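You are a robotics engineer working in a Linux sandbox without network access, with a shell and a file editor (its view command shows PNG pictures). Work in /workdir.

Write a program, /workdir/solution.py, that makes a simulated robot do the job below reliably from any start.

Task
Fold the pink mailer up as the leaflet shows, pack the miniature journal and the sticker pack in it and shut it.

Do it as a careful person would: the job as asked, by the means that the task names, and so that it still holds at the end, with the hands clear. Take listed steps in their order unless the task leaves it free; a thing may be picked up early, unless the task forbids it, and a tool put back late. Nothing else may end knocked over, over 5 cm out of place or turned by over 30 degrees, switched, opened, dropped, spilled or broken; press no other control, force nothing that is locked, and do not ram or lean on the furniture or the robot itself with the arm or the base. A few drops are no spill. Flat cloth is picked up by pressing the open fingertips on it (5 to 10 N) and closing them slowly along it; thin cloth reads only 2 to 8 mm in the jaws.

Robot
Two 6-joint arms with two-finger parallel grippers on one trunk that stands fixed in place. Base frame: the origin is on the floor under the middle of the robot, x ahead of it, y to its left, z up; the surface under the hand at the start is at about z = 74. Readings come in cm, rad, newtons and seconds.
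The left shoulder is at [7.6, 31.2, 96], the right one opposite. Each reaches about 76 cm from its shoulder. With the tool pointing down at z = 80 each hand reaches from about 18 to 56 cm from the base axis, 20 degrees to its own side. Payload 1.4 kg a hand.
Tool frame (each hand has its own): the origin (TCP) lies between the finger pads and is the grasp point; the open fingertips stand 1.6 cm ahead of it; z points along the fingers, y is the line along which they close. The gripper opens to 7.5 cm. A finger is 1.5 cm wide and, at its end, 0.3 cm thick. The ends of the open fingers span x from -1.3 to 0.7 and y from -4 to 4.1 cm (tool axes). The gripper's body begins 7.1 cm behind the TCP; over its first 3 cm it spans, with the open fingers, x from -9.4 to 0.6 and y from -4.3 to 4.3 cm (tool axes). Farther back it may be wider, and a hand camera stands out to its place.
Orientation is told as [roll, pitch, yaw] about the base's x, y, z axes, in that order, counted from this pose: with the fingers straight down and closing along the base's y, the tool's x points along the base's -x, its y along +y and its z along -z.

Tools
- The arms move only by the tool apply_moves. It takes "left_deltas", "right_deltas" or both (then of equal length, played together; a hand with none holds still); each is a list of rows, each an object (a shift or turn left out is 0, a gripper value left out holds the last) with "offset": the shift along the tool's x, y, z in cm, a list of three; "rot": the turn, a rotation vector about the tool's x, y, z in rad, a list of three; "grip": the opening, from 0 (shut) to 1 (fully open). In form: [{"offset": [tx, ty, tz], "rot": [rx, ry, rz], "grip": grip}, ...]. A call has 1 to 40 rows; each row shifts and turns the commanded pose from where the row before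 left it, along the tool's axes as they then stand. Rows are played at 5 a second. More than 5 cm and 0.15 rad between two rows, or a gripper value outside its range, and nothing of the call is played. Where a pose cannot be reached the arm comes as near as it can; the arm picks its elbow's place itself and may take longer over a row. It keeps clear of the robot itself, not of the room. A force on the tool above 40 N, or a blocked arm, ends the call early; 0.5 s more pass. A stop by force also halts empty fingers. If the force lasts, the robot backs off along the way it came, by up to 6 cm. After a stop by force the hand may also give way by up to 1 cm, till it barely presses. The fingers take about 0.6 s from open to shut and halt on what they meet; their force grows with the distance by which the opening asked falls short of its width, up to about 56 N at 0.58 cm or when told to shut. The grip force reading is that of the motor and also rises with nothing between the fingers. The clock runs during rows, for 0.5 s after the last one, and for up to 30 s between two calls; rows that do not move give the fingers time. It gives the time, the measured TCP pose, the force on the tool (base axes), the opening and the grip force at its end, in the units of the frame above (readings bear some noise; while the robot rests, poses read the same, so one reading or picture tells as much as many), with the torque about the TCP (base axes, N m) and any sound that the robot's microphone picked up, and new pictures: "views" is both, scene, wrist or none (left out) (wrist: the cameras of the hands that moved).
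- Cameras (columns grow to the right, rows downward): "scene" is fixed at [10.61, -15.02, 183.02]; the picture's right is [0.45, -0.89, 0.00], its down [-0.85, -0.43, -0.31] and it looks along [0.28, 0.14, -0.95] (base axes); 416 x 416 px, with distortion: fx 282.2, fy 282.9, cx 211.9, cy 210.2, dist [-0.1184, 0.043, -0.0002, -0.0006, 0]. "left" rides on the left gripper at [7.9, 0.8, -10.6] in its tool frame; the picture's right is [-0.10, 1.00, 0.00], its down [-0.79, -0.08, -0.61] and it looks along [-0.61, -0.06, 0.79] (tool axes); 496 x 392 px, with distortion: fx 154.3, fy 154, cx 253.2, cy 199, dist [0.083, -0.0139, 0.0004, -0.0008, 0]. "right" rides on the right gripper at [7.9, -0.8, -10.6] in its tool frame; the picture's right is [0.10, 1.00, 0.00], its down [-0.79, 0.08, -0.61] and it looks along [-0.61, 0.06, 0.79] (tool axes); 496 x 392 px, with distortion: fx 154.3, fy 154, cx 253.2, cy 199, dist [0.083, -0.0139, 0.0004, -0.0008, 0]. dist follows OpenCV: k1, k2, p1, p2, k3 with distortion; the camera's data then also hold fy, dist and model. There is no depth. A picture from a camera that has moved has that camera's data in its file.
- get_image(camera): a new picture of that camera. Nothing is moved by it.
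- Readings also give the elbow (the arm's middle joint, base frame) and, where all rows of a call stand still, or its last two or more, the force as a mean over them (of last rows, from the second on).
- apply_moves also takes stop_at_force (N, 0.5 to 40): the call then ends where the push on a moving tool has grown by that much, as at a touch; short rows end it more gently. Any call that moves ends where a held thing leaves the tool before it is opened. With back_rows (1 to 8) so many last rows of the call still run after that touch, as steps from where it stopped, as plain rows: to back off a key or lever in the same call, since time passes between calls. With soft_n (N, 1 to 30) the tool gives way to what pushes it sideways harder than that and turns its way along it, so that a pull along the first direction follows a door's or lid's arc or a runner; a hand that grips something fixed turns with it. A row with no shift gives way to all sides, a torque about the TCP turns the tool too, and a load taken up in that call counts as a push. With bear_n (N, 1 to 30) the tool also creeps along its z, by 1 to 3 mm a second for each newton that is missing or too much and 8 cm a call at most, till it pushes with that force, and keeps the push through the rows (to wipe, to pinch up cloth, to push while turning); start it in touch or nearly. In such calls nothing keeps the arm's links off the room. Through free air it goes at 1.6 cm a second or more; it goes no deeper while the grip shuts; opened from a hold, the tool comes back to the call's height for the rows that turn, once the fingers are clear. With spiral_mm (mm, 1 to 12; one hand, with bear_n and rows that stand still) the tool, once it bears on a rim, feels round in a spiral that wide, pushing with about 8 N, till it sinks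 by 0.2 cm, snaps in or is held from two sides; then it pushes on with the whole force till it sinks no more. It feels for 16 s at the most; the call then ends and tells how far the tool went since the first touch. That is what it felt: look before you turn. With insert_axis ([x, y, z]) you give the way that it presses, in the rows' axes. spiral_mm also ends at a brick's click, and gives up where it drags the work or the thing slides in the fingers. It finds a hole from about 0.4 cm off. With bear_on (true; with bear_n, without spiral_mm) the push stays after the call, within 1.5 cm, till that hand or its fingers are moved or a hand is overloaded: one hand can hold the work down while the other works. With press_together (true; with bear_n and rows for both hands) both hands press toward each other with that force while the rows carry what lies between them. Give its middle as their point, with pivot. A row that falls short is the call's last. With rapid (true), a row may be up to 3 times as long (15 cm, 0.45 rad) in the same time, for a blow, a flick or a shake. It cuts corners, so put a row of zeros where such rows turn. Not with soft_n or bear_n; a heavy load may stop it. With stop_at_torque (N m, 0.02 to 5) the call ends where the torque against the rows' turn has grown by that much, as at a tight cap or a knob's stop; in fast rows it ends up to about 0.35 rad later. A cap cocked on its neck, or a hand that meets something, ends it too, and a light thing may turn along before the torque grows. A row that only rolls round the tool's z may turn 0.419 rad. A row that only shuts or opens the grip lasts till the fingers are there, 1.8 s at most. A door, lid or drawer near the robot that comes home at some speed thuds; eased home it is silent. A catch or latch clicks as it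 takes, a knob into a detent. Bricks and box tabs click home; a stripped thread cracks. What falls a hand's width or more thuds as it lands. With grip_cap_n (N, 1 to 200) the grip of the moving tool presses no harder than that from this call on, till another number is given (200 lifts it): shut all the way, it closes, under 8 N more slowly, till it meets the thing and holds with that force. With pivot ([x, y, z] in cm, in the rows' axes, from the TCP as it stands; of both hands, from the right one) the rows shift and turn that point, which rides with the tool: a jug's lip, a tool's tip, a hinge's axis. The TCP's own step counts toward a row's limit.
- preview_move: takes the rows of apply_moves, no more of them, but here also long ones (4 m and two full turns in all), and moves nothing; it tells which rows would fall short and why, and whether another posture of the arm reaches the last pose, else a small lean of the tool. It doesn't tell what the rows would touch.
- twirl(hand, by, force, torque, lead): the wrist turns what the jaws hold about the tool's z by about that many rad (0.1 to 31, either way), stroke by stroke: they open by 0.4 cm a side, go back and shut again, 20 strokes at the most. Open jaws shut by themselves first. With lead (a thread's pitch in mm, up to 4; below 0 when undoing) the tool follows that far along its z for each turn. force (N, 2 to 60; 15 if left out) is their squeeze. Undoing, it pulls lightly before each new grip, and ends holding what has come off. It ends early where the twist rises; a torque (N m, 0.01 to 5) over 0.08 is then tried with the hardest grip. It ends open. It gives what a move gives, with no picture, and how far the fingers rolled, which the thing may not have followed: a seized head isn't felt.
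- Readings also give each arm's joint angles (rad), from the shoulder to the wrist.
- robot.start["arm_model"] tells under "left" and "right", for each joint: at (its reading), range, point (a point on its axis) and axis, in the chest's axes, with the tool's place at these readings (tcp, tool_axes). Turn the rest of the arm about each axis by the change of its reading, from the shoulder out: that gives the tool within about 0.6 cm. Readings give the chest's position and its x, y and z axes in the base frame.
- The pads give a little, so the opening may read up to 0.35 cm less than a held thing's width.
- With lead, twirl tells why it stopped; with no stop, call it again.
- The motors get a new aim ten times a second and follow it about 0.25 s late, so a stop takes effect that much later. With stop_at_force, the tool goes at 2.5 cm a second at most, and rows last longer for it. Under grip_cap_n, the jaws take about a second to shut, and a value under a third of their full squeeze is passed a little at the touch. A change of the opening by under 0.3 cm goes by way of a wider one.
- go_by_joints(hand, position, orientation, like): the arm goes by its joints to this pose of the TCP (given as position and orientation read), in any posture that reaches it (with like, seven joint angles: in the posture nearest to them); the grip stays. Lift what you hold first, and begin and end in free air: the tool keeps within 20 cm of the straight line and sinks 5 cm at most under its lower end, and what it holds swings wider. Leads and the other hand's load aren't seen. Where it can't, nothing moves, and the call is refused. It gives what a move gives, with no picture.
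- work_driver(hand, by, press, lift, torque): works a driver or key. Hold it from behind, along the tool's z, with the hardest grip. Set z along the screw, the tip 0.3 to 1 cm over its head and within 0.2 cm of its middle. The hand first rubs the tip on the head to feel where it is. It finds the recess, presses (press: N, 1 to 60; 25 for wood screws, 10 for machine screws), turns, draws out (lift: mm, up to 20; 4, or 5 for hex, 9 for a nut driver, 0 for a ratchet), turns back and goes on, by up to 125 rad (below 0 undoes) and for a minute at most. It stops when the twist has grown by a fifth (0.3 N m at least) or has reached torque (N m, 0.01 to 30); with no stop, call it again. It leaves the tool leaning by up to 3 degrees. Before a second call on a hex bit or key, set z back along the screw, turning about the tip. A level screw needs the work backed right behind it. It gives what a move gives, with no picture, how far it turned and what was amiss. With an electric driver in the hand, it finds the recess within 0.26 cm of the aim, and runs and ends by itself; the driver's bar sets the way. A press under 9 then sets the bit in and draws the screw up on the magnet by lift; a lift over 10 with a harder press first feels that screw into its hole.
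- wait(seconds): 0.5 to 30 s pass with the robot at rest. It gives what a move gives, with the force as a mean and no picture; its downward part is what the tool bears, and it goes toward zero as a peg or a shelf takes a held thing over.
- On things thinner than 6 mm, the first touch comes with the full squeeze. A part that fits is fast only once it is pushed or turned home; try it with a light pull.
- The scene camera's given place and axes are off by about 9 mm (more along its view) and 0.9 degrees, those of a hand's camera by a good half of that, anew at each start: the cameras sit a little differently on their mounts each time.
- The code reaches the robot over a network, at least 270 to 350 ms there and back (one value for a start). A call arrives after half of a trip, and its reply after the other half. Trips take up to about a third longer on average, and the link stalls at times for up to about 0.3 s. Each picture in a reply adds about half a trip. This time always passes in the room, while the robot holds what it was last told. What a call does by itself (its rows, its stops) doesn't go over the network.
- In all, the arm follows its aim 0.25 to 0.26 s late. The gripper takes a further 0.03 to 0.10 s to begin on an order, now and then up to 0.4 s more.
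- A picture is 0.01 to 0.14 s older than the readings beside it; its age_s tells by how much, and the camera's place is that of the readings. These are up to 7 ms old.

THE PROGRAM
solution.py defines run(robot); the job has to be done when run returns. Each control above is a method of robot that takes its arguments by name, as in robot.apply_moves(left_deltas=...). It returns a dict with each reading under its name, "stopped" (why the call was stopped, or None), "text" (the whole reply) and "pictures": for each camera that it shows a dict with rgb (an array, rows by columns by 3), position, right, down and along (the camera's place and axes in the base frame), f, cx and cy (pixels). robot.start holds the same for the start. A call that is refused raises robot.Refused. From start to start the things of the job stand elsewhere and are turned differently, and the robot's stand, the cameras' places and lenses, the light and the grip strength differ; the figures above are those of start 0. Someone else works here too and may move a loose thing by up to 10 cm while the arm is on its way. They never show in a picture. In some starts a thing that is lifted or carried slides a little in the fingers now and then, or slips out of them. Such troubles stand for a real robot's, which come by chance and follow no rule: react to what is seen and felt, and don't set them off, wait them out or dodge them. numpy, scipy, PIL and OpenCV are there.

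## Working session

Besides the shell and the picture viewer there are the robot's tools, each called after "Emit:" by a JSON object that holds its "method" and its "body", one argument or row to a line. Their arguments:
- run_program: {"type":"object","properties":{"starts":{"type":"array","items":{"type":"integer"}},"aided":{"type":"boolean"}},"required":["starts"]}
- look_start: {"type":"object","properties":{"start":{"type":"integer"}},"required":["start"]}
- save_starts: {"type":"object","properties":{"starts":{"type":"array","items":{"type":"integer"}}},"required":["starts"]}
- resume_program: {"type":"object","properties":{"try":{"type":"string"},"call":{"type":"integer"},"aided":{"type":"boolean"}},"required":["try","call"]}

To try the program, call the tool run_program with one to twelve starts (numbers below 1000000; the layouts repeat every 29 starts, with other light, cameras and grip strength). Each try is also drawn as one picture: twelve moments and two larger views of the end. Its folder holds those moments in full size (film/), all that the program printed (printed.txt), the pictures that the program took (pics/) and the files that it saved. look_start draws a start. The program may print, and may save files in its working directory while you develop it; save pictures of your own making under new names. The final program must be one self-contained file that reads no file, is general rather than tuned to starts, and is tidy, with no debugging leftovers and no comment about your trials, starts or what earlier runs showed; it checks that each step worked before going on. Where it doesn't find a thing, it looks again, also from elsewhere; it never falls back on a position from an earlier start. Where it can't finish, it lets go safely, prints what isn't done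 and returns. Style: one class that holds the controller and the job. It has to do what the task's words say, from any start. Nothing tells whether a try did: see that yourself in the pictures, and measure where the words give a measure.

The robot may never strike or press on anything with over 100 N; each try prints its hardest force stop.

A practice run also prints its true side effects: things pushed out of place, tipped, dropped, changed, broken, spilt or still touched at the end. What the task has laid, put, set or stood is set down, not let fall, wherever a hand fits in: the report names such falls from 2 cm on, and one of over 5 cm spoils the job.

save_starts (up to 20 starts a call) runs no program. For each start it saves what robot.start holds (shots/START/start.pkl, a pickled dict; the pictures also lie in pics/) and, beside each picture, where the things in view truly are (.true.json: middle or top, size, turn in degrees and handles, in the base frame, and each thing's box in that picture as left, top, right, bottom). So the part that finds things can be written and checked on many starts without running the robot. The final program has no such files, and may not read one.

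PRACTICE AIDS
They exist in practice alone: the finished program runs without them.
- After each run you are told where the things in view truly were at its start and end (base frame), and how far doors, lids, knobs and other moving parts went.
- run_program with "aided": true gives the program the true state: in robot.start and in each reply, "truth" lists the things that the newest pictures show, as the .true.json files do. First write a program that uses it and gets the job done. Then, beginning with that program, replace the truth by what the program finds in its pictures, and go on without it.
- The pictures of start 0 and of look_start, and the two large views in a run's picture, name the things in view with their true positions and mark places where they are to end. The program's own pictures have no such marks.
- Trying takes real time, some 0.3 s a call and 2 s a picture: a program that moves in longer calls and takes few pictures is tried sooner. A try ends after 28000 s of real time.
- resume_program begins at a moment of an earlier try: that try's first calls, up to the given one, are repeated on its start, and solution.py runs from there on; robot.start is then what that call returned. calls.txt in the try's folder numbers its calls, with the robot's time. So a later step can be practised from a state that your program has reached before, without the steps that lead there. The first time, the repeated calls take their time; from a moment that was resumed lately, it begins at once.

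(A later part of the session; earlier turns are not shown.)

```bash
cd /workdir; sed -n 262,520p dev/core.py
```

```text
    def lead(self, hand):
        """How far the motors must be told beyond their aim, against friction, weight and play."""
        load = self.gravity(hand, self.aim[hand])
        scale, bias = self.servo[hand].T
        drag = (JOINT_DRAG + JOINT_DRAG_PER_LOAD * np.abs(load)) * scale - self.state[ARM[hand]][12:18]
        jacobian = self.forward(hand, self.aim[hand])[2]
        push = self.force[hand] @ jacobian[:3] / 100 / JOINT_STIFFNESS
        push /= max(1, np.linalg.norm(jacobian[3:] @ push) / 0.38)
        return drag * self.heading[hand] + JOINT_BIAS_PER_LOAD * load + bias + self.trim[hand] + push

    def learn_servo(self, hand):
        """Refines each joint's friction and bias by what a move through free air has left."""
        drag = (JOINT_DRAG + JOINT_DRAG_PER_LOAD * np.abs(self.gravity(hand, self.aim[hand]))) * self.heading[hand]
        for j in np.flatnonzero(np.abs(self.heading[hand]) > 0.99):
            h, cov = np.array([drag[j], 1]), self.servo_cov[hand][j] + np.diag([0, 0.0004 ** 2])
            gain = cov @ h / (h @ cov @ h + JOINT_SCATTER[j] ** 2)
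            self.servo[hand][j] += gain * np.clip(self.joint_miss(hand)[j] + self.trim[hand][j], -0.015, 0.015)
            self.servo_cov[hand][j] = cov - np.outer(gain, h @ cov)

    def joint_miss(self, hand):
        return self.aim[hand] - self.state[ARM[hand]][12:18] * self.heading[hand] - self.joints(hand)

    def felt(self, hand):
        """The force that the fingertips exert, by how far the joints give."""
        weights = 1 / (JOINT_SCATTER * JOINT_STIFFNESS)
        levers = self.forward(hand, self.aim[hand])[2][:3].T / 100 * weights[:, None]
        return self.force[hand] + np.linalg.lstsq(levers, (self.joint_miss(hand) + self.trim[hand]) / JOINT_SCATTER, rcond=None)[0]

    def row(self, hand, q, opening, force):
        self.heading[hand] = np.clip(self.heading[hand] + (q - self.aim[hand]) / 0.005, -1, 1)
        self.trim[hand] *= np.exp(-np.abs(q - self.aim[hand]) / 0.05)
        self.aim[hand], self.opening[hand], self.force[hand] = q, opening, force
        (tip0, R0), (tip1, R1) = self.sent[hand], self.forward(hand, q + self.lead(hand))[:2]
        offset, rot = R0.T @ (tip1 - R1 @ TIP - tip0) + TIP, turn_of(R0.T @ R1)
        excess = max(1, np.linalg.norm(offset) / 4.8, np.linalg.norm(rot) / 0.145)
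        offset, rot = np.round(offset / excess, 2), np.round(rot / excess, 3)
        self.behind[hand] = excess > 1
        self.sent[hand] = tip0 + R0 @ (offset - TIP + turn(rot) @ TIP), R0 @ turn(rot)
        return dict(offset=offset.tolist(), rot=rot.tolist(), grip=float(np.clip(opening / FULL_OPENING, 0, 1)))

    def anchor(self, hand):
        """Tells the arm its pose anew, as rows only add to a command that a stop leaves unknown."""
        tip, R = self.sent[hand]
        orientation = Rotation.from_matrix(R @ np.diag([-1.0, 1, -1])).as_euler("xyz")
        self.now = self.robot.go_by_joints(hand=hand, position=(tip - R @ TIP).tolist(), orientation=orientation.tolist(),
                                           like=list(self.now[hand + "_joint angles"]))

    def line_tracks(self, stops, step):
        """Rows that lead the fingertips of one or both hands, in step, in straight lines through their stops."""
        last = {hand: Stop(*self.aimed(hand), self.opening[hand], self.force[hand]) for hand in stops}
        tracks, legs = {hand: [] for hand in stops}, list(zip(*stops.values()))
        for leg in legs:
            ways = {hand: (stop.place - last[hand].place, turn_of(last[hand].axes.T @ stop.axes)) for hand, stop in zip(stops, leg)}
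            length = max(np.linalg.norm(shift) for shift, _ in ways.values())
            count = int(np.ceil(max(1, length / step, *(np.linalg.norm(twist) / 0.075 for _, twist in ways.values()))))
            shares = np.cumsum([1] * count + [0.5, 0.2] * int(leg is legs[-1] and length / count > 1.05))
            for (hand, (shift, twist)), stop in zip(ways.items(), leg):
                old, track = last[hand], tracks[hand]
                last[hand] = stop = stop._replace(opening=old.opening) if stop.opening is None else stop
                for u in shares / shares[-1]:
                    q = self.inverse(hand, (old.place + shift * u, old.axes @ turn(twist * u)), track[-1][0] if track else None)
                    if q is None:
                        raise Trouble(f"the {hand} hand cannot reach {np.round(stop.place, 1)}")
                    track.append((q, old.opening + (stop.opening - old.opening) * u, old.force + (stop.force - old.force) * u))
        return tracks

    def joint_track(self, hand, stop):
        goal = self.inverse(hand, stop)
        if goal is None:
            goal = self.inverse(hand, stop, READY)
        if goal is None:
            raise Trouble(f"the {hand} hand cannot reach {np.round(stop.place, 1)}")
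        start, opening = self.aim[hand], self.opening[hand] if stop.opening is None else stop.opening
        rates = [self.forward(hand, start + (goal - start) * u)[2] @ (goal - start) for u in np.linspace(0, 1, 5)]
        need = max(max(np.linalg.norm(rate[:3]) / 3.0, np.linalg.norm(rate[3:]) / 0.1) for rate in rates)
        shares = np.cumsum([0.4] + [1] * int(np.ceil(need)) + [0.5, 0.2, 0.05])
        return [(start + (goal - start) * share, opening, np.zeros(3)) for share in shares / shares[-1]]

    def move(self, hand, *stops, step=1.0, **options):
        self.move_both({hand: stops}, step, **options)

    def move_both(self, stops, step=1.0, **options):
        self.play(self.line_tracks(stops, step), **options)

    def swing(self, stops, **options):
        self.play({hand: self.joint_track(hand, stop) for hand, stop in stops.items()}, **options)
        for hand in stops:
            self.learn_servo(hand)

    def grip(self, hand, opening, **options):
        self.play({hand: [(self.aim[hand], opening, self.force[hand])] * 2}, **options)

    def settle(self, *hands, tolerance=0.15):
        """Takes out what the joints' friction has left of a move."""
        for _ in range(4):
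            late = {}
            for hand in hands:
                miss = self.joint_miss(hand)
                if np.linalg.norm(self.aimed(hand)[0] - self.where(hand)[0]) > tolerance:
                    back = (miss * self.heading[hand] < 0.9 * np.abs(miss)) & (np.abs(miss) > 0.004)
                    self.heading[hand] = np.where(back, np.sign(miss), self.heading[hand])
                    self.trim[hand] = np.where(back, 0, np.clip(self.trim[hand] + miss, -0.025, 0.025))
                    late[hand] = [(self.aim[hand], self.opening[hand], self.force[hand])]
            if not late:
                return
            self.play(late)

    # ---------------------------------------------------------------- mailer model

    def build_blank(self):
        """Points along the panels' edges, and a map that tells the panel at each spot of the blank."""
        self.panel_map = np.full((920, 1000), -1, np.int8)
        points, tangents, owners = [], [], []
        for index, (_, _, _, outline) in enumerate(PANELS.values()):
            cv2.fillPoly(self.panel_map, [np.round((outline + [25, 15]) * 20).astype(np.int32)], index)
            for a, b in zip(outline, np.roll(outline, -1, 0)):
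                count = int(np.linalg.norm(b - a) / 0.55)
                for i in range(count):
                    points.append([*(a + (b - a) * (i + 0.5) / count), 0.1])
                    tangents.append([*unit(b - a), 0])
                    owners.append(index)
        self.edge_points, self.edge_tangents, self.edge_owners = map(np.array, (points, tangents, owners))
        self.hangs_on = np.eye(len(NAMES), dtype=bool)
        for index, (parent, *_) in enumerate(PANELS.values()):
            if parent:
                self.hangs_on[index] |= self.hangs_on[NAMES.index(parent)]

    def box_pose(self, state=None):
        box = (self.state if state is None else state)[BOX]
        return box[:3].copy(), turn([box[3], box[4], 0]) @ turn([0, 0, box[5]])

    def panel_poses(self, state=None):
        state = self.state if state is None else state
        poses = [self.box_pose(state)]
        for (parent, point, axis, _), angle in zip(list(PANELS.values())[1:], state[FOLDS]):
            (t, R), fold = poses[NAMES.index(parent)], turn(axis * angle)
            poses.append((t + R @ (point - fold @ point), R @ fold))
        return np.array([pose[0] for pose in poses]), np.array([pose[1] for pose in poses])

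    def at(self, place, R, opening=None, force=(0, 0, 0)):
        """A hand's stop, given in the mailer's frame, in the base frame."""
        origin, axes = self.box_pose()
        return Stop(origin + axes @ place, axes @ R, opening, axes @ force)

    def in_box(self, pose):
        origin, axes = self.box_pose()
        return axes.T @ (pose[0] - origin), axes.T @ pose[1]

    def fold(self, name):
        return np.degrees(self.state[FOLDS][NAMES.index(name) - 1])

    def expect(self, name, degrees, spread):
        self.doubt(FOLDS.start + NAMES.index(name) - 1, np.radians(spread), np.radians(degrees))

    def doubt(self, index, spread, value=None):
        """Forgets what was known of one term of the state."""
        self.cov[index, :] = self.cov[:, index] = 0
        self.cov[index, index] = spread ** 2
        if value is not None:
            self.state[index] = value

    def may_have_slid(self, distance):
        for index, spread in ((0, distance), (1, distance), (5, distance / 12)):
            self.cov[BOX.start + index, BOX.start + index] += spread ** 2

    def first_hit(self, poses, eye, rays):
        """The panel that each ray meets first (-1 for none), and at what multiple of the ray."""
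        nearest, panel = np.full(len(rays), np.inf), np.full(len(rays), -1)
        for index, (t, R) in enumerate(zip(*poses)):
            start, along = (eye - t) @ R - [0, 0, 0.1], rays @ R
            reach = -start[2] / np.where(np.abs(along[:, 2]) < 1e-9, 1e-9, along[:, 2])
            cell = np.clip((start[:2] + reach[:, None] * along[:, :2] + [25, 15]) * 20 + 0.5, 0, [999, 919]).astype(int)
            hit = (self.panel_map[cell[:, 1], cell[:, 0]] == index) & (reach > 0) & (reach < nearest)
            nearest[hit], panel[hit] = reach[hit], index
        return panel, nearest

    # ---------------------------------------------------------------- cameras

    def given_mount(self, hand):
        picture, (tip, R) = self.now["pictures"][hand], self.read_pose(hand)
        place, axes = self.given_camera(picture)
        return R.T @ (place - tip), R.T @ axes

    @staticmethod
    def given_camera(picture):
        axes = np.column_stack([picture["right"], picture["down"], picture["along"]])
        return np.array(picture["position"]), Rotation.from_matrix(axes).as_matrix()

    def snap(self, hand):
        """A picture from a hand's camera, with the arm's posture."""
        picture = dict(self.robot.get_image(camera=hand)["pictures"][hand])
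        place, axes = self.given_camera(picture)
        R = axes @ self.told_mount[hand][1].T
        q = self.solve(hand, (place - R @ self.told_mount[hand][0], R), self.joints(hand))
        picture.update(hand=hand, q=self.joints(hand) if q is None else q, heading=self.heading[hand].copy(), width=self.width(hand))
        return picture

    def camera(self, picture, state=None):
        state, hand = self.state if state is None else state, picture["hand"]
        tip, R, _, _ = self.true_forward(hand, picture["q"], state[ARM[hand]], picture["heading"])
        tip, R = tip + state[SLACK][:3], turn(state[SLACK][3:]) @ R
        return tip + R @ self.mount[hand][0], R @ self.mount[hand][1]

    def behind_gripper(self, picture, camera, points):
        """Which points the hand's own gripper hides from its camera."""
        place, axes = self.mount[picture["hand"]]
        rays = (points - camera[0]) @ camera[1] @ axes.T
        share = (FINGER_OUTLINE[0, 0] - place[0]) / np.minimum(rays[..., 0], -1e-6)
        aside, along, jaw = np.abs(place[1] + share * rays[..., 1]), place[2] + share * rays[..., 2], picture["width"] / 2
        inner = np.interp(along, [-5.1, -5, 0], [0, 0.4 * jaw, 0.9 * jaw]) - 0.3
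        outer = np.interp(along, [-6.6, -6.5, -2.7, 0.2, 0.3], [6.5, jaw + 2.5, jaw + 0.9, jaw + 0.4, 0])
        return (share < 1) & (aside > inner) & (aside < outer)

    def top_view(self, picture):
        """The colours that a picture gives to the table's cells, and which cells it shows."""
        camera, points = self.camera(picture), np.dstack([TABLE, np.full(TABLE.shape[:2], self.state[BOX][2])])
        pixels, seen = project(picture, camera, points)
        return sample(cv2.GaussianBlur(picture["rgb"], (0, 0), 0.8), pixels), seen & ~self.behind_gripper(picture, camera, points)

    def pinkness(self, rgb, camera):
        magenta, warmth = chroma(rgb)
        warmth = warmth - self.card_warmth[camera]
        return np.clip((magenta - 0.15 * np.maximum(warmth, 0) - 0.04) / 0.26, 0, 1) * np.clip(2.8 + 10 * warmth, 0, 1)

    @staticmethod
    def edge_normals(picture, camera, points, tangents, outward):
        pixels, seen = project(picture, camera, points)
        along = project(picture, camera, points + 0.02 * tangents)[0] - pixels
        out = project(picture, camera, points + 0.02 * outward)[0] - pixels
        normals = unit(along[:, ::-1] * [1, -1])
        return pixels, normals * np.sign((normals * out).sum(1))[:, None], seen

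    def finger_edges(self, width):
        points, tangents, outward = [], [], []
        for side in (1, -1):
            for a, b in zip(FINGER_OUTLINE, FINGER_OUTLINE[1:]):
                for share in np.linspace(0.12, 0.88, 10):
                    points.append((a + (b - a) * share + [0, width / 2, 0]) * [1, side, 1])
                    tangents.append(unit(b - a) * [1, side, 1])
                    outward.append([0, side, 0])
        if width < 0.1:
            points, tangents, outward = points + [FINGER_OUTLINE[0] * [1, 0, 1]] * 3, tangents + [[0, 1, 0]] * 3, outward + [[0, 0, 1]] * 3
        return np.array(points), np.array(tangents), np.array(outward)

    def fit_mount(self, hand, pictures):
        """Places a hand's camera by where its pictures show the fingers."""
        place, axes = self.mount[hand]
        edges = [self.finger_edges(picture["width"]) for picture in pictures]
        reds = [np.log(cv2.GaussianBlur(picture["rgb"][..., 0].astype(np.float32), (0, 0), 0.7) + 10) for picture in pictures]
        shifts = np.mgrid[-1:1.01:0.125, -1.5:1.51:0.125, -3:3.01:0.25].reshape(3, -1).T @ axes.T
        score = 0
        for picture, red, edge in zip(pictures, reds, edges):
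            normals = self.edge_normals(picture, (place, axes), *edge)[1]
            pixels = project(picture, (place, axes), edge[0] - shifts[:, None])[0]
            score += np.minimum(sample(red, pixels + 1.5 * normals) - sample(red, pixels - 1.5 * normals), 0.7).sum(1)
        x = np.r_[shifts[np.argmax(score)], 0, 0, 0]

        def mounted(x):
```

```bash
cd /workdir; sed -n 1,330p dev/job.py
```

```text
from core import *
import core

X, Y, Z = np.eye(3)
SIDE = {"left": -1, "right": 1}
OTHER = {"left": "right", "right": "left"}
TOUCH = 0.22
DRAG = 5
HAND_HULL = np.array([[0, 0, 0], [-9.5, 5, -8], [-9.5, -5, -8], [0.6, 5, -8], [0.6, -5, -8], [-9.5, 5, -12], [-9.5, -5, -12],
                      [11.5, 0, -14.5], [-8, 3.5, -22], [-8, -3.5, -22], [-1, 3.5, -22], [-1, -3.5, -22]])

# Views of the blank that tell the most about an arm's errors: the fingertips' place, then the tilt.
FIRST_VIEWS = [(12, 0, 18, 0, 5, 10), (15, 0, 11, 55, 20, 20), (12, -1, 12, 50, 50, -60), (0, 7, 10, 0, 40, -60),
               (23, -2, 16, 0, 20, -70)]
CLOSE_VIEWS = [(23, -2, 9, 10, 20, -50), (-1, -1, 5, 10, 15, 20), (12, -6, 10, 0, 50, 60), (6, 10, 6, 25, 50, 40),
               (20, 1, 10, 50, 5, 70), (19, -9, 17, 25, 25, 70), (10, -11, 8, 30, 0, 90), (3, -3, 6, 40, 35, -40),
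               (14, 2, 10, 55, -5, -60), (12, -1, 11, 60, 35, -70)]


def sin(degrees):
    return np.sin(np.radians(degrees))


def cos(degrees):
    return np.cos(np.radians(degrees))


def blend(at, table):
    """Interpolates the rows of a table."""
    return [np.interp(at, list(table), column) for column in zip(*table.values())]


def middle_of(placing):
    """The middle of the flat blank when it lies at a placing (x, y, yaw)."""
    return placing[:2] + 3 * turn(Z * placing[2])[:2, 1]


def tilted(hand, tilt):
    """A tool's rotation in the mailer's frame.

    tilt: degrees by which the fingers point inwards and towards the lid, by which the camera is swung
    from the front wall to the hand's own side, and by which the fingers then point away from the camera.
    """
    inward, forward, spin, sweep = np.radians([*tilt, 0][:4])
    return turn(X * forward) @ turn(Y * inward * SIDE[hand]) @ turn(Z * spin * SIDE[hand]) @ turn(X * sweep) @ tool_axes(-Z, -Y)


class Job(Core):
    def stop(self, hand, place, tilt, opening=0.0, force=(0, 0, 0), ground=False, finger=0):
        """A stop in the mailer's frame, with x towards the hand's own side.

        ground: the height is that of the lowest corner of the fingertips over what they touch.
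        finger: 1 or -1 where the place is that of one fingertip.
        """
        mirror, R = np.array([SIDE[hand], 1, 1]), tilted(hand, tilt)
        lift = ground * (TOUCH + 0.5 * abs(R[2, 0]))
        return self.at(mirror * place + lift * Z + R[:, 1] * SIDE[hand] * finger * opening / 2, R, opening, mirror * force)

    def over(self, hand, place, tilt, opening=0.0, force=(0, 0, 0)):
        """A stop in the base frame, with the height counted from the table."""
        return Stop(place + self.state[BOX][2] * Z, turn(Z * AHEAD) @ tilted(hand, tilt), opening, np.array(force))

    def parked(self, hand):
        return self.over(hand, [33, -33 * SIDE[hand], 20], (0, 5, 0))

    def in_reach(self, hand, stop):
        """By what margin of its joints an arm reaches a stop."""
        q, limits = self.inverse(hand, stop, READY), self.chain[hand]["range"]
        return -1 if q is None else min(*(q - limits[:, 0] - [0.1, 0.1, 0.42, 0.1, 0.16, 0.1]), *(limits[:, 1] - q - [0.1, 0.1, 0.3, 0.1, 0.16, 0.1]))

    def stretched(self, hand, stop):
        """A stop with the fingers pointing as much farther ahead as the arm needs."""
        leaning = [stop._replace(axes=turn(-Y * np.radians(extra)) @ stop.axes) for extra in range(0, 52, 4)]
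        return next((other for other in leaning if self.in_reach(hand, other) > 0), stop)

    def overview(self, hand):
        """A picture from high up that shows the flat blank, and where it seems to lie."""
        for x, y in ((40, 12), (33, 4), (44, 20), (40, -2)):
            self.swing({hand: self.over(hand, [x, -y * SIDE[hand], 20], (15, 3, 0))})
            picture = self.snap(hand)
            for placing in self.guess_blank(picture):
                return picture, placing
        raise Trouble("the mailer's blank is not to be seen")

    def survey(self):
        """Finds the blank, and by it and by the fingers the errors of the arms and their cameras."""
        self.swing({hand: self.parked(hand) for hand in HANDS})
        for index, spread in zip(PLACING, (30, 30, 3)):
            self.doubt(index, spread)
        pictures = []
        for hand in HANDS:
            overview, placing = self.overview(hand)
            x, y = middle_of(placing)
            aside = np.clip(3 - y * SIDE[hand], -3, 25)
            self.swing({hand: self.over(hand, [np.clip(x - 8, 30, 43), -aside * SIDE[hand], 8], (20, 5, 0))})
            fingers = []
            for opening in (FULL_OPENING, 4, 0):
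                self.grip(hand, opening)
                fingers.append(self.snap(hand))
            self.fit_mount(hand, fingers)
            if not self.find_blank(overview):
                raise Trouble("the mailer's blank is not as expected")
            self.track_blank(fingers[-1])
            pictures.append(overview)
            for stop in [self.over(hand, [40 + ahead, np.clip(y, -5, 5) - aside * SIDE[hand], z], tilt)
                         for aside, ahead, z, *tilt in FIRST_VIEWS] + [self.parked(hand)]:
                self.swing({hand: self.stretched(hand, stop)})
                pictures.append(self.snap(hand))
                self.track_blank(pictures[-1])
        for name in ITEMS:
            found = [sight for picture in pictures if (sight := self.find_item(picture, name))]
            if found:
                self.items[name] = min(found, key=lambda sight: sight[1])[0]
        self.map_table(pictures)
        self.bench = self.clear_placing(np.array([max(39, self.edge + 9), 2, AHEAD]), 3, 0)

    def track_blank(self, picture):
        return self.track(picture, WIDE, 0.55) > 0.55 or self.find_blank(picture)

    def clear_placing(self, placing, gap, nearer):
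        """The nearest placing at which the flat blank keeps a gap to the things at the back."""
        shifts = np.mgrid[-nearer:0.1:0.5, -22:22.1:0.5].reshape(2, -1).T
        outline = self.edge_points[::2, :2] @ turn(Z * placing[2])[:2, :2].T + placing[:2]
        lack = np.maximum(gap - self.room_at(outline + shifts[:, None]), 0)
        return placing + [*shifts[np.argmin(np.linalg.norm(shifts, axis=1) + 20 * lack.max(1) + lack.sum(1))], 0]

    # ---------------------------------------------------------------- the items

    def seek_item(self, hand, name):
        """Looks for an item where it was last seen, then all over the table."""
        spots = [self.items[name][:2]] if name in self.items else []
        for x, y in spots + [(x, -y * SIDE[hand]) for x, y in ((45, 35), (45, 12), (30, 35), (56, 25), (42, -4))]:
            for sideways in (0, 7):
                aside = np.clip(sideways - y * SIDE[hand], -2, 36 + sideways)
                self.swing({hand: self.stretched(hand, self.over(hand, [np.clip(x - 1, 28, 44), -aside * SIDE[hand], self.travel], (5, 0, 0)))})
                sight = self.find_item(self.snap(hand), name)
                if sight is None:
                    break
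                x, y, _ = self.items[name] = sight[0]
                if sight[1] < 0.45:
                    return sight[0]
        raise Trouble(f"the {name} is not to be seen lying flat")

    def at_item(self, placing, sweep, height, opening):
        R = turn(Z * placing[2]) @ tilted("right", (0, 0, 0, sweep))
        return Stop(np.r_[placing[:2], self.state[BOX][2] + height + 0.5 * abs(R[2, 0])] + 0.5 * R[:, 2] * [1, 1, 0], R, opening)

    def best_grasp(self, hand, placing, sweeps):
        """The way round (as a placing) and the sweep at which a hand reaches an item best, or None."""
        grasps = [(placing + Z * flip, sweep) for flip in (0, np.pi) for sweep in sweeps]
        margins = [min(self.in_reach(hand, stop := self.at_item(*grasp, height, 0)), 0.3 - abs(grasp[1]) / 500,
                       self.clearance(hand, stop) / 20) for grasp in grasps for height in (0, 6)]
        margins = np.reshape(margins, (-1, 2)).min(1)
        return grasps[margins.argmax()] if margins.max() > 0 else None

    def clearance(self, hand, stop):
        """How far a hand at a stop keeps from the robot's trunk, the things at the back and the table's right end."""
        points = stop.place + HAND_HULL @ stop.axes.T
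        heights = points[:, 2] - self.state[BOX][2]
        return min(np.maximum(points[:, 0] - 15.5, heights - 22).min(), (self.room_at(points) - 0.5 + 0.15 * heights).min(),
                   points[:, 1].min() + 57)

    def pull_item(self, hand, name):
        """Draws an item that cannot be grasped where it lies towards the arm, by a fingertip on its top."""
        spot, top = self.items[name][:2], ITEMS[name][2]
        way = [42, -34 * SIDE[hand]] - spot
        R = self.stretched(hand, self.over(hand, [*spot, top + 4], (5, 15, 0))).axes
        start = np.r_[spot, self.state[BOX][2] + top + 0.5]
        end, force = start + [*way, 0], np.r_[2 * unit(way), -5]
        self.swing({hand: Stop(start + 4 * Z, R, 0)})
        self.move(hand, Stop(start, R), Stop(start, R, 0, -5 * Z), Stop(start, R, 0, force), Stop(end, R, 0, force), Stop(end, R), Stop(end + 5 * Z, R))
        self.items[name] = self.items[name] + [*way, 0]

    def pick(self, hand, name, sweeps):
        """Grasps an item across its width; tells the placing and the sweep of the grasp."""
        for _ in range(7):
            grasp = self.best_grasp(hand, self.seek_item(hand, name), sweeps)
            if grasp is None:
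                self.pull_item(hand, name)
                continue
            placing, sweep = grasp
            self.swing({hand: self.at_item(placing, sweep, 6, FULL_OPENING)})
            sight = self.find_item(self.snap(hand), name)
            if sight is None or sight[1] > 0.6:
                continue
            self.items[name], change = sight[0], sight[0] - placing
            change[2] = (change[2] + np.pi / 2) % np.pi - np.pi / 2
            if np.linalg.norm(change * [1, 1, 8]) > 3:
                continue
            placing = placing + change
            self.move(hand, self.at_item(placing, sweep, 3, FULL_OPENING))
            self.settle(hand, tolerance=0.25)
            self.move(hand, self.at_item(placing, sweep, 0.35, FULL_OPENING), step=0.6)
            self.grip(hand, 0, grip_cap_n=25)
            if abs(self.width(hand) - ITEMS[name][0] + 0.1) < 0.45:
                self.carrying = True
                return placing, sweep
            self.release(hand, FULL_OPENING)
            self.rise(hand, 6)
        raise Trouble(f"the {name} could not be grasped")

    def release(self, hand, opening):
        self.carrying = False
        self.heading[hand] *= 0
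        self.grip(hand, opening, grip_cap_n=200)

    def put_aside(self, hand, name):
        """Moves an item out of the space that the blank and the hands need."""
        goal = np.array([self.bench[0] + 3, max(-self.bench[1] * SIDE[hand], 0) * -SIDE[hand] - 42 * SIDE[hand], AHEAD])
        placing, sweep = self.pick(hand, name, (0, 15, 30, 42, -15, -28))
        self.move(hand, self.at_item(placing, sweep, 1.5, 0))
        goal, sweep = max(((goal + Z * flip, sweep) for flip in (0, 0.5, -0.5, np.pi)), key=lambda grasp: min(self.in_reach(hand, self.at_item(*grasp, 6, 0)), 0.1))
        placing[2] = np.unwrap([goal[2], placing[2]])[1]
        self.move(hand, *[self.at_item(placing + (goal - placing) * u, sweep, 1.5, 0) for u in (0.5, 1)], step=1.5)
        self.move(hand, self.at_item(goal, sweep, 0.25, 0), step=0.4)
        self.release(hand, FULL_OPENING)
        self.items[name] = goal
        self.rise(hand, 8)

    # ---------------------------------------------------------------- squaring the blank up

    def drag_blank(self, share):
        """Slides the blank, under a fingertip of each hand, by a share of the way to where it is to be folded."""
        start, stops = self.state[PLACING], {hand: [] for hand in HANDS}
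        twist = (self.bench[2] - start[2]) * share
        for u in np.linspace(0, 1, 7):
            yaw = start[2] + twist * u
            middle = middle_of(start) + (middle_of(self.bench) - middle_of(start)) * min(2 * u * share, 1)
            placing = np.r_[middle - middle_of([0, 0, yaw]), yaw]
            middle = middle_of(self.clear_placing(placing, 2, 4) if u else start)
            for hand in HANDS:
                spot = middle - 11 * SIDE[hand] * turn(Z * twist * (u - 0.5))[:2, 1]
                stops[hand].append(self.stretched(hand, self.over(hand, [*spot, TOUCH + CARD], (25, 5, 0))))
        self.swing({hand: self.stretched(hand, own[0]._replace(place=own[0].place + 4 * Z)) for hand, own in stops.items()})
        self.move_both({hand: [own[0], own[0]._replace(force=-DRAG * Z)] for hand, own in stops.items()})
        for own in stops.values():
            ways = unit(np.gradient([stop.place for stop in own], axis=0))
            own[:] = [stop._replace(force=DRAG * (0.45 * way - Z)) for stop, way in zip(own, ways)]
        self.move_both(stops, step=0.6)
        self.move_both({hand: [own[-1]._replace(force=-DRAG * Z), own[-1]._replace(force=0 * Z), Stop(own[-1].place + 3 * Z, own[-1].axes)]
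                        for hand, own in stops.items()})

    def square_up(self):
        """Brings the flat blank to where both hands reach all of it, with its lid away from the robot."""
        for _ in range(9):
            self.may_have_slid(3)
            self.swing({hand: self.over(hand, [40, np.clip(self.state[BOX][1], -8, 12) - 15 * SIDE[hand], 16], (18, 5, 0)) for hand in HANDS})
            if not any([self.track_blank(self.snap(hand)) for hand in HANDS]):
                raise Trouble("the mailer's blank is not to be seen")
            self.state[BOX][5] = np.unwrap([AHEAD, self.state[BOX][5]])[1]
            miss = self.bench - self.state[PLACING]
            if np.all(np.abs(miss) < [0.9, 1.5, 0.06]):
                return
            share = 1 / np.ceil(abs(miss[2]) / 1.25)
            self.drag_blank(share)
            self.state[PLACING] += miss * share
        raise Trouble("the blank could not be slid into place")

    def calibrate(self):
        for hand in HANDS:
            self.swing({OTHER[hand]: self.stop(OTHER[hand], [30, -5, 18], (10, 10, 0))})
            for x, y, z, *tilt in CLOSE_VIEWS:
                stop = self.stop(hand, [x, y, z], tilt)
                if self.in_reach(hand, stop) > 0 and self.clearance(hand, stop) > 1:
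                    self.swing({hand: stop})
                    self.track_blank(self.snap(hand))
        self.cov[:BOX.start] = self.cov[:, :BOX.start] = 0

    def place_of(self, hand):
        return self.in_box(self.where(hand))[0] * [SIDE[hand], 1, 1]

    def pressing(self, hand, spot, tilt, force):
        return [self.stop(hand, [*spot, z], tilt, 0, np.multiply(force, share), True) for z, share in ((0.3, 0), (CARD, 0), (CARD, 0.3), (CARD, 0.7), (CARD, 1))]

    def press(self, hand, spot, tilt, force, above=1.5):
        self.move(hand, self.stop(hand, [*spot, above], tilt, ground=True), step=2.5)
        self.move(hand, *self.pressing(hand, spot, tilt, force))

    def rise(self, hand, height):
        place, R = self.aimed(hand)
        self.move(hand, Stop(place, R), Stop(place + 0.5 * Z, R), Stop(np.r_[place[:2], self.state[BOX][2] + height], R), step=2.5)

    def scoop_side(self, hand, y, lean):
        """Trails a fingertip over the table against the side's edge and carries it up by friction, till a crease gives."""
        def at(x, z, inward=0.0, down=0.0):
            return self.stop(hand, [x, y, z], (lean - z, 0, 0), 6, [-inward, 0, -down], True, 1)

        self.move(hand, at(22.9, 2), step=2.5)
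        self.move(hand, at(22.9, 0.35), at(22.9, 0.05), at(22.9, 0, 0, 1.5))
        self.move(hand, at(22.15, 0, 4, 1.5), at(22.15, 0, 6, 1), step=0.25)
        self.move(hand, at(22.15, 0, 6), at(22.15, 0.4, 6), at(22, 1.6, 6.5, 0.5), at(21.6, 3.1, 7, 1.1), at(21, 4.5, 7.5, 1.8), at(20, 5.6, 7.5, 3))
        held = self.now[hand + "_finger_force"] > 0.45
        self.move(hand, at(20, 6), at(24, 6), step=2)
        return held

    def turned(self, stop, crease, degrees):
        """A stop turned about the front or back crease."""
        hinge = self.at([0, crease, 0.1], np.eye(3))
        R = turn(hinge.axes[:, 0] * np.radians(degrees))
        return Stop(hinge.place + R @ (stop.place - hinge.place), R @ stop.axes, stop.opening, R @ stop.force)

    def at_side(self, x, z, opening, force=0):
        return self.stop("left", [x, 2.5, z], (55, 0, 0), opening, force * Z, finger=1)

    def pinch_side(self):
        """Lifts the blank's left end off the table and takes it between the fingers."""
        self.swing({"left": self.stop("left", [25, 0, 7], (15, 0, 0), 6), "right": self.stop("right", [3, 0, 9], (35, 0, 0))})
        self.press("right", [2, 0], (35, 0, 0), [-3, 0, -16])
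        for y, lean in ((0, 6), (0.5, 8), (-0.5, 4), (0, 11)) * 2:
            if self.scoop_side("left", y, lean):
                self.move("left", self.at_side(25, 5, 3), step=2)
                self.move("left", *[self.at_side(*at) for at in ((23.8, 0.55, 3), (20.1, 0.55, 3), (19.6, 2, 3), (19.4, 3, 1.5), (19.4, 3, 0))])
                self.grip("left", 0)
                if self.width("left") > 0.08:
                    return
        raise Trouble("the blank's edge could not be lifted off the table")

    def crank_front(self):
        """Starts the front crease: one hand holds the front wall down while the other swings the rest of the blank up."""
        self.rise("right", 3)
        self.press("right", [3, -7.5], (25, 15, 75), -17 * Z)
        self.move("left", *[self.turned(self.at_side(19.4, 3, 0, min(a / 8, 3)), -5.9, a) for a in (10, 20, 30, 40, 50, 58)])
        self.dwell()
        self.move("left", *[self.turned(self.at_side(19.4, 3, 0), -5.9, a) for a in (50, 40, 32, 25)])
        self.move("left", *[self.turned(self.at_side(*at), -5.9, 25) for at in ((19.4, 3, 3), (20, 1.2, 3), (25.5, 1.2, 3))])

    def start_back(self):
        """Starts the back crease: one hand takes the raised lid by its wing, and the other presses the floor down."""
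        def at(angle, x=11.2, z=1.2, opening=0.0, force=0.0, crease=5.9):
            tilt = 63, 0, 0, np.interp(angle, [25, 80], [16, -12])
```

```bash
cd /workdir; sed -n 331,620p dev/job.py; cat solution.py
```

```text
            return self.turned(self.stop("left", [x, 18.3, z], tilt, opening, force * Z), crease, angle)

        self.move("left", self.reaching("left", [24, 11, 7], (58, 19, 0), 5), step=2.5)
        self.move("left", *[at(19, *place, crease=-5.9) for place in ((16.5, 0.5, 5), (12, 0, 5), (11.2, 1.2, 1))], step=1.5)
        self.grip("left", 0, grip_cap_n=15)
        if self.width("left") < 0.08:
            raise Trouble("the lid's wing was missed")
        self.rise("right", 5)
        self.move("right", self.stop("right", [-2, -1.5, 3.5], (30, 15, 0)), step=2.5)
        self.move_both({"right": self.pressing("right", [-2, -1.5], (30, 15, 0), -18 * Z), "left": [at(20, force=1)] * 5}, step=0.6)
        for angle in (35, 50, 65, 82):
            self.move("left", at(angle, force=2))
        self.move("left", at(70), at(55), at(40), step=1.5)
        self.release("left", 3)
        self.move("left", at(40, 11.6, 0.5, 4), at(40, 17, 1.5, 4), step=1.5)
        self.rise("right", 9)
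        for name, degrees, spread in (("front", 20, 15), ("back", 40, 20), ("lid", 0, 3), ("left wing", 10, 12),
                                      ("left outer", 3, 5), ("left top", 15, 2), ("left inner", 3, 10)):
            self.expect(name, degrees, spread)

    def fold_front(self):
        start = max(self.fold("front") - 4, 10)
        outside = self.before_front(start, 0, 1)
        self.swing({"left": self.stop("left", [14, -6, 12], (20, 10, 60)), "right": self.stop("right", [5, 0.5, 10], (31, 3, 0))})
        self.press("right", [1.5, 1.2], (31, 3, 0), -24 * Z, above=3)
        self.move("left", outside._replace(place=outside.place + 5 * Z), step=2.5)
        self.move("left", outside, self.before_front(start, 0, 0.2), self.before_front(start, 0))
        self.move("right", self.stop("right", [1.5, 1.2, CARD], (31, 3, 0), 0, [0, -4, -24], True))
        for part in np.array_split(np.linspace(start, 138, 16), 4):
            self.move("left", *[self.before_front(a, min((a - start) / 20, 1)) for a in part], step=0.5)
        self.dwell(8)
        self.move("left", *[self.before_front(a, 0) for a in (130, 115, 100, 80, 70)], self.before_front(70, 0, 1))
        self.rise("left", 12)
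        self.rise("right", 9)
        self.expect("front", 70, 25)

    def fold_back(self):
        start = min(self.fold("back") - 12, 60)
        self.swing({"left": self.stop("left", [19, 0, 12], (45, 0, 0)), "right": self.stop("right", [16, -2, 9], (50, 0, 0))})
        self.press("right", [13.5, -3], (50, 0, 0), -25 * Z, above=5)
        self.move("left", self.behind_lid(start, x=19), self.behind_lid(start), step=2)
        for part in np.array_split(np.linspace(start, 147, 12), 4):
            self.move("left", *[self.behind_lid(a, np.interp(a, [start + 12, start + 55, 140], [0, 0.2, 0.28])) for a in part], step=1.5)
        self.dwell(10)
        self.move("left", *[self.behind_lid(a) for a in np.linspace(135, 66, 5)], self.behind_lid(66, x=18), step=2)
        self.rise("right", 9)
        self.expect("back", 75, 18)
        self.expect("left wing", 15, 12)

    def reaching(self, hand, *stop, **options):
        return self.stretched(hand, self.stop(hand, *stop, **options))

    def behind_lid(self, angle, moment=0.0, x=6):
        radius, inward = np.interp(angle, [110, 165], [13, 10]), np.interp(angle, [15, 30, 115, 160], [62, 68, 60, 40])
        R = turn(X * np.radians(angle))
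        return self.reaching("left", [x, 5.9, 0] + R @ [0, radius, -0.7], (inward, 0, 0), 0, R @ Z * 100 * moment / radius)

    def before_front(self, angle, share=1.0, back=0.0):
        out, across = np.array([0, -cos(angle), sin(angle)]), np.array([0, sin(angle), cos(angle)])
        hook = np.interp(angle, [10, 70], [1, 0]) * (1.2 * out + [0, 0.2, -0.8] + 0.3 * across)
        place = [2.8, -5.9 - back, 0.1] + 4.7 * out - 0.3 * across + hook
        force = np.interp(angle, [10, 28, 90, 135], [0, 4, 4.8, 6]) * across - np.interp(angle, [30, 70], [4, 0]) * out
        return self.stop("left", place, (np.interp(angle, [10, 90], [12, 25]), np.interp(angle, [10, 100], [14, 30]), 90), 0, share * force)

    def dwell(self, seconds=6):
        self.now = self.robot.wait(seconds=seconds)

    def beside_ear(self, hand, end, angle, share=1.0, gap=0.0, up=0.0):
        """end: -1 for the front ear, 1 for the back ear."""
        out, across = np.array([cos(angle), -end * sin(angle), 0]), np.array([-sin(angle), -end * cos(angle), 0])
        if end < 0:
            y, z, *tilt = blend(angle, {0: (-5.9, 2.6, 32, 25, -60), 100: (-5.9, 2.6, 32, 28, -60), 140: (-5.9, 2.6, 30, 20, -65)})
        else:
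            y, z, *tilt = blend(angle, {0: (6.4, 2.8, 56, -3, 5), 40: (6.3, 2.8, 55, 5, 0), 60: (6.3, 3, 55, 20, -20),
                                        80: (6.3, 3.2, 55, 35, -40), 100: (6.4, 3.3, 56, 42, -45), 130: (6.7, 3.3, 53, 50, -58)})
            tilt.append(np.interp(angle, [0, 40], [16, 0]))
        stop = self.stop(hand, [9.48, y, z + up] + 4.1 * out - gap * across, tilt, 0, 1.3 * share * across)
        return self.touching(stop, hand, across)

    def fold_ear(self, hand, end):
        self.swing({hand: self.stop(hand, [17.5, 0, 7], (40, 5, 0))})
        self.move(hand, self.stop(hand, [17.5, end * 8.5, 4 if end > 0 else 7], (40, 5, 0, 8 + 8 * end)),
                  self.beside_ear(hand, end, 0, 0, 1.7, 0 if end > 0 else 4.5), self.beside_ear(hand, end, 0, 0, 1.7), step=2)
        for part in np.array_split(np.linspace(0, 147 + 4 * end, 12), 2):
            self.move(hand, *[self.beside_ear(hand, end, a, min(a / 30, 1)) for a in part])
        self.dwell()
        self.move(hand, *[self.beside_ear(hand, end, a, 0) for a in (140, 120, 105, 90, 75, 60)], self.stop(hand, [17.5, 0, 5], (45, 15, -15)), step=1.5)
        self.expect(f"{hand} {'front' if end < 0 else 'back'} ear", 85, 35)

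    def touching(self, stop, hand, push):
        """A stop drawn back so that the fingertips' rim, not their middle, meets the card."""
        push = self.box_pose()[1] @ (push * [SIDE[hand], 1, 1])
        return stop._replace(place=stop.place - push * (CARD / 2 + np.abs(push @ stop.axes) @ [0.55, 0.17, 0]))

    @staticmethod
    def on_side(outer, top, inner, along, off=0.0):
        """The x and z of a spot of the inner wall, with the side's three panels pointing at these angles."""
        angles, lengths = np.array([outer, top, inner, inner - 90]), np.array([5.9, 0.68, along, off])
        return np.array([9.82 + lengths @ cos(angles), 0.1 + lengths @ sin(angles)])

    def hold_front(self, hand, x=5):
        def at(y, z, opening, force=0):
            return self.stop(hand, [x, y, z], (25, 0, 90), opening, -force * Z)

        top = -5.9 - 5.9 * cos(self.fold("front"))
        self.swing({hand: at(top, 11, 5)})
        self.move(hand, at(top, 2.6, 5), step=1.4)
        self.move(hand, at(top, 2.6, 3), at((top - 5.9) / 2, 2.6, 1.4), at(-5.9, 2.6, 0), step=0.2)
        self.grip(hand, 0)
        x = self.place_of(hand)[0]
        self.state[PLACING] = self.bench
        self.expect("front", 90, 2)
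        self.move(hand, at(-5.9, 2.6, 0), step=0.5)
        self.settle(hand)
        self.move(hand, at(-5.9, 2.6, 0, 5), at(-5.9, 2.6, 0, 16))

    def let_go(self, hand, opening=5, height=9):
        place, R = self.aimed(hand)
        self.move(hand, Stop(place, R), Stop(place, R, opening), Stop(place, R))
        self.move(hand, Stop(place + R[:, 2] * (self.state[BOX][2] + height - place[2]) / R[2, 2], R), step=2.5)

    def stand_back(self, hand):
        def at(y):
            return self.reaching(hand, [18, y, 13], (58, 0, 0))

        self.move(hand, at(-1), at(12), self.behind_lid(58), step=2.5)
        self.move(hand, self.behind_lid(75), self.behind_lid(91))
        self.move(hand, self.behind_lid(70), at(11), at(0), step=2.5)

    ROLL = [((20, 45, 45), None, 0.8), ((45, 74, 79), None, 0.8), ((70, 101, 107), (13.2, 6.8), 0.8),
            ((86, 118, 125), (11.7, 6.1), 1), ((88, 146, 156), (11, 5), 1.5), ((88, 170, 185), (10.6, 4.3), 2.5),
            ((88, 175, 200), (10.4, 4), 3), ((88, 175, 215), (10.3, 3.3), 3), ((89, 175, 232), (10.2, 2.6), 3),
            ((89, 175, 250), (10.1, 2), 3), ((90, 178, 266), (10, 1.6), 3)]

    def rolling(self, hand, angles, outer_tip, force):
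        tip = self.on_side(*angles, np.interp(angles[2], [45, 107, 140], [2.6, 3.2, 4.3]), 0.2)
        stop = self.astride(hand, tip + [0.0057, -0.0082] if outer_tip is None else outer_tip, tip)
        push = force * np.array([-max(sin(angles[2]), 0), 0, cos(angles[2])])
        return stop._replace(force=self.stop(hand, 0 * Z, (0, 0, 0), 0, push).force)

    def roll_side(self, hand, under=None):
        def at(x, z):
            return self.stop(hand, [x, -1.5, z], (55, 0, 0, 20), ground=True)

        self.move(hand, at(24, 6), at(23.5, 0.2), step=2.5)
        self.move(hand, at(20.6, 0.2), at(19.5, 1))
        if under: under()
        for a, b in ((0, 1), (1, 2), (2, 3), (3, 4), (4, 8), (8, 11)):
            self.move(hand, *[self.rolling(hand, *k) for k in self.ROLL[a:b]], step=0.6)

    def on_wall(self, hand, opening, force=0, y=3.3, z=1.7, sweep=52):
        return self.stop(hand, [9.48, y, z], (-2, 0, 0, sweep), opening, -force * Z)

    def seat_tabs(self, hand):
        self.move(hand, self.on_wall(hand, 1.6, 0, -1.5, 2, 28), self.on_wall(hand, 1.6), step=0.6)
        self.move(hand, self.on_wall(hand, 1.6, 14))
        self.sounds = []
        for _ in range(3):
            self.grip(hand, 0)
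            if self.width(hand) < 0.6:
                raise Trouble(f"the {hand} wall did not roll over")
            self.grip(hand, 0, grip_cap_n=3)
            self.grip(hand, 1.6, grip_cap_n=200)
            if "click" in self.sounds:
                break
        self.move(hand, self.on_wall(hand, 1.6), self.on_wall(hand, 1.6, 0, 0, 2.5, 30), step=0.4)
        return "click" in self.sounds

    def hold_wall(self, hand, force=10):
        return self.on_wall(hand, 0, force, 0, 2.5, 30)

    def clear_wing(self, hand):
        def at(x, y):
            return self.stop(hand, [x, y, 13], (20, 50, 0))

        self.move(hand, at(15, 0), at(12.5, 2.5), step=2.5)
        self.move(hand, at(12.5, 9), at(12.5, 3))
        self.move(hand, at(18, 0), step=2.5)

    def on_lid(self, lean, along, bend=0, beyond=0):
        """The y and z of a spot along the lid, or beyond it on the tuck flap, with the lid leaning forwards."""
        back = self.fold("back")
        return (np.array([5.9 + 5.9 * cos(back), 0.15 + 5.9 * sin(back)]) + along * np.array([-sin(lean), cos(lean)])
                + beyond * np.array([-sin(lean + bend), cos(lean + bend)]))

    def lean(self):
        return self.fold("back") + self.fold("lid") - 90

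    def on_tuck(self, hand, lean, bend, opening=0.0, force=0, x=5.8, beyond=3.3):
        y, z = self.on_lid(lean, 11.45, bend, beyond)
        return self.stop(hand, [x, y, z], (45, max(lean + bend, 0), 90), opening, -force * Z)

    def hold_tuck(self, hand):
        pose = self.lean(), self.fold("tuck")
        self.swing({hand: self.stop(hand, [19, -1, 18], (25, 25, 60), 6)})
        self.move(hand, self.on_tuck(hand, *pose, 5, x=13, beyond=7), self.on_tuck(hand, *pose, 5), step=2)
        self.move(hand, self.on_tuck(hand, *pose, 2), self.on_tuck(hand, *pose))
        self.grip(hand, 0)

    def crease_tuck(self, hand):
        self.expect("back", 84, 2)
        self.move(hand, *[self.on_tuck(hand, *pose) for pose in ((-8, 30), (-14, 60), (-20, 85), (-24, 103))])
        self.dwell()
        self.move(hand, self.on_tuck(hand, -15, 80), self.on_tuck(hand, 0, 58))

    def steady_lid(self, hand):
        self.expect("back", 88, 2), self.expect("lid", 2, 4), self.expect("tuck", 58, 4)
        self.move(hand, self.on_tuck(hand, 0, 58), self.on_tuck(hand, 0, 58, 0, 6), step=0.5)

    def look(self, hand, slid):
        self.swing({hand: self.stop(hand, [15, -3, 12], (20, 10, 0))})
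        self.may_have_slid(slid)
        self.track(self.snap(hand), (24, 12, 7, 4, 3))

    def inspect(self, slid, *hands):
        self.swing({hand: self.reaching(hand, [19, 0, 12], (10, 0, 75)) for hand in hands})
        self.may_have_slid(slid)
        for hand in hands:
            picture = self.snap(hand)
            self.track(picture, guess=self.search(picture))

    def leave_tuck(self, hand):
        self.move(hand, self.on_tuck(hand, 0, 58), self.on_tuck(hand, 0, 58, 4), self.on_tuck(hand, 0, 58, 4))
        self.move(hand, self.on_tuck(hand, 0, 58, 4, x=12, beyond=7), self.on_tuck(hand, 0, 58, 4, x=18, beyond=7.5), step=2)

    def beside_wing(self, hand, angle, share=1.0, gap=0.0, radius=4.0):
        out, across = np.array([cos(angle), -sin(angle), 0]), np.array([-sin(angle), -cos(angle), 0])
        tilt = blend(angle, {0: (62, 0, 0), 40: (58, 15, -10), 70: (52, 40, -35), 100: (42, 58, -55), 140: (30, 60, -55)})
        place = [8.7, *self.on_lid(self.lean() + 2 * cos(angle), 6.8)] + radius * out - gap * across
        return self.touching(self.stop(hand, place, tilt, 0, 2.3 * share * across), hand, across)

    def fold_wing(self, hand):
        self.swing({hand: self.stop(hand, [20, 0, 14], (45, 5, 10))})
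        self.move(hand, self.beside_wing(hand, 0, 0, 2.5, 8), self.beside_wing(hand, 0, 0, 2.5), step=2.5)
        for part in ((0, 15, 30, 45), (60, 75, 90), (105, 120, 135, 148, 160)):
            self.move(hand, *[self.beside_wing(hand, a, min(a / 30, 1)) for a in part])
        self.dwell()
        self.move(hand, *[self.beside_wing(hand, a, 0) for a in (150, 135, 120, 100, 80, 60)], self.stop(hand, [20, 0, 14], (45, 20, 0)), step=1.5)
        self.expect(hand + " wing", 88, 10)

    def brace(self, hand, x=3.5, gap=0.0, force=0):
        stop = self.stop(hand, [x, 5.9 + 4 * cos(self.fold("back")) + gap, 4], (62, -8, 0), 0, -force * Y)
        return self.touching(stop, hand, -Y)

    def round_corner(self, hand, lean, bend, tilt, push=0.0, gap=0.0, off=0.0):
        """One fingertip on the tuck flap, the other over the lid."""
        corner, jaws = self.on_lid(lean, 11.45), np.array([cos(tilt), sin(tilt)])
        normal, up = np.array([cos(lean + bend), sin(lean + bend)]), np.array([cos(lean), sin(lean)])
        tip = self.on_lid(lean, 11.45, bend, 3.5) + (0.2 + off) * normal
        opening = gap + max((corner - tip) @ jaws + 0.2, ((corner - tip) @ up + 0.2) / (jaws @ up))
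        force = push * (-4 * normal + np.interp(bend, [80, 110], [0, 1.4]) * normal[::-1] * [-1, 1])
        return self.stop(hand, [-3, *(tip + jaws * opening / 2)], (25, tilt, 90), opening, [0, *force])

    def over_lid(self, hand, lean, tilt, force):
        y, z = self.on_lid(lean, 9.3, -90, 0.4)
        return self.stop(hand, [-3, y, z], (25, tilt, 90), 3.7, [0, -force * cos(lean), -force * sin(lean)], finger=1)

    def shut_lid(self):
        h = "right"
        self.move("left", self.stop("left", [21, 4, 9], (50, 0, 0)), self.brace("left", 17, 2.5), self.brace("left", gap=1.5), step=2)
        self.move("left", self.brace("left", gap=0.3), step=0.4)
        start = self.lean(), self.fold("tuck"), 20, 0
        above = self.round_corner(h, *start, 1.5, 0.8)
        self.swing({h: self.stop(h, [17, 1, 22], (25, 25, 60), 5)})
        self.move(h, above._replace(place=above.place + 3 * Z), step=2)
        self.move(h, above, self.round_corner(h, *start, 1))
        for back, *pose in ((84, -4, 75, 20, 0.8, 0.5), (87, 5, 90, 20, 1, 0.3), (90, 22, 102, 25, 1), (90, 38, 112, 30, 1), (90, 52, 113, 36, 1), (90, 64, 110, 42, 1)):
            self.expect("back", back, 2)
            self.move_both({h: [self.round_corner(h, *pose)], "left": [self.brace("left", force=np.interp(pose[0], [0, 45], [0, 2.5]))]}, step=0.5)
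        for pose in ((68, 25, 2), (73, 0, 2), (82, -3, 3), (90, -3, 7)):
            self.move(h, self.over_lid(h, *pose), step=0.5)
        self.move("left", self.brace("left"), self.brace("left", gap=1.5), self.brace("left", 17, 2.5), self.stop("left", [21, 4, 9], (50, 0, 0)), step=1.5)
        self.dwell()
        self.rise(h, 14)

    def tipped(self, stop, hand, degrees):
        """A stop turned outwards about the floor's edge on the hand's side."""
        hinge = self.at([SIDE[hand] * 10, 0, 0], np.eye(3))
        R = turn(hinge.axes[:, 1] * np.radians(degrees) * SIDE[hand])
        return Stop(hinge.place + R @ (stop.place - hinge.place), R @ stop.axes, stop.opening, stop.force)

    def astride(self, hand, outer_tip, inner_tip, y=-1.5):
        (x, z), (dx, dz) = np.add(outer_tip, inner_tip) / 2, np.subtract(inner_tip, outer_tip)
        return self.stop(hand, [x, y, z], (np.degrees(np.arctan2(dz, -dx)), 0, 0, 28), np.hypot(dx, dz))
import sys; sys.path.insert(0,'/workdir/dev')
from ex import *
def exp(s):
    h,o=HANDS;s.helped=1
    s.hold_front(o);s.inspect(1,h);s.ck('held');s.fold_ear(h,-1);s.fold_ear(h,1);s.expect('back',72,10);s.inspect(.5,h);s.ck('ears');s.stand_back(h);s.ck('stood');s.roll_side(h);assert s.seat_tabs(h)
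    s.grip(h,0);s.move(h,s.hold_wall(h));s.let_go(o);setf(s,1,Lfe=90,Lbe=90,Lo=90,Lt=87,Li=93);s.expect('back',85,3);s.inspect(1,o);s.ck('left');s.fold_ear(o,-1);s.fold_ear(o,1);s.expect('right wing',10,15);s.inspect(1,o);s.ck('rears')
    if s.fold('right wing')>12: s.clear_wing(o)
    s.move(h,s.hold_wall(h,2),s.tipped(s.hold_wall(h,2),h,7))
    s.roll_side(o,lambda: s.move(h,s.hold_wall(h,2),s.hold_wall(h,14)));s.ck('tent');assert s.seat_tabs(o);s.ck('tray')
    s.let_go(o);s.let_go(h)
def run(robot): D(robot,'/workdir/runs/084_start7/ck_back.pkl').guard(exp,away)
```

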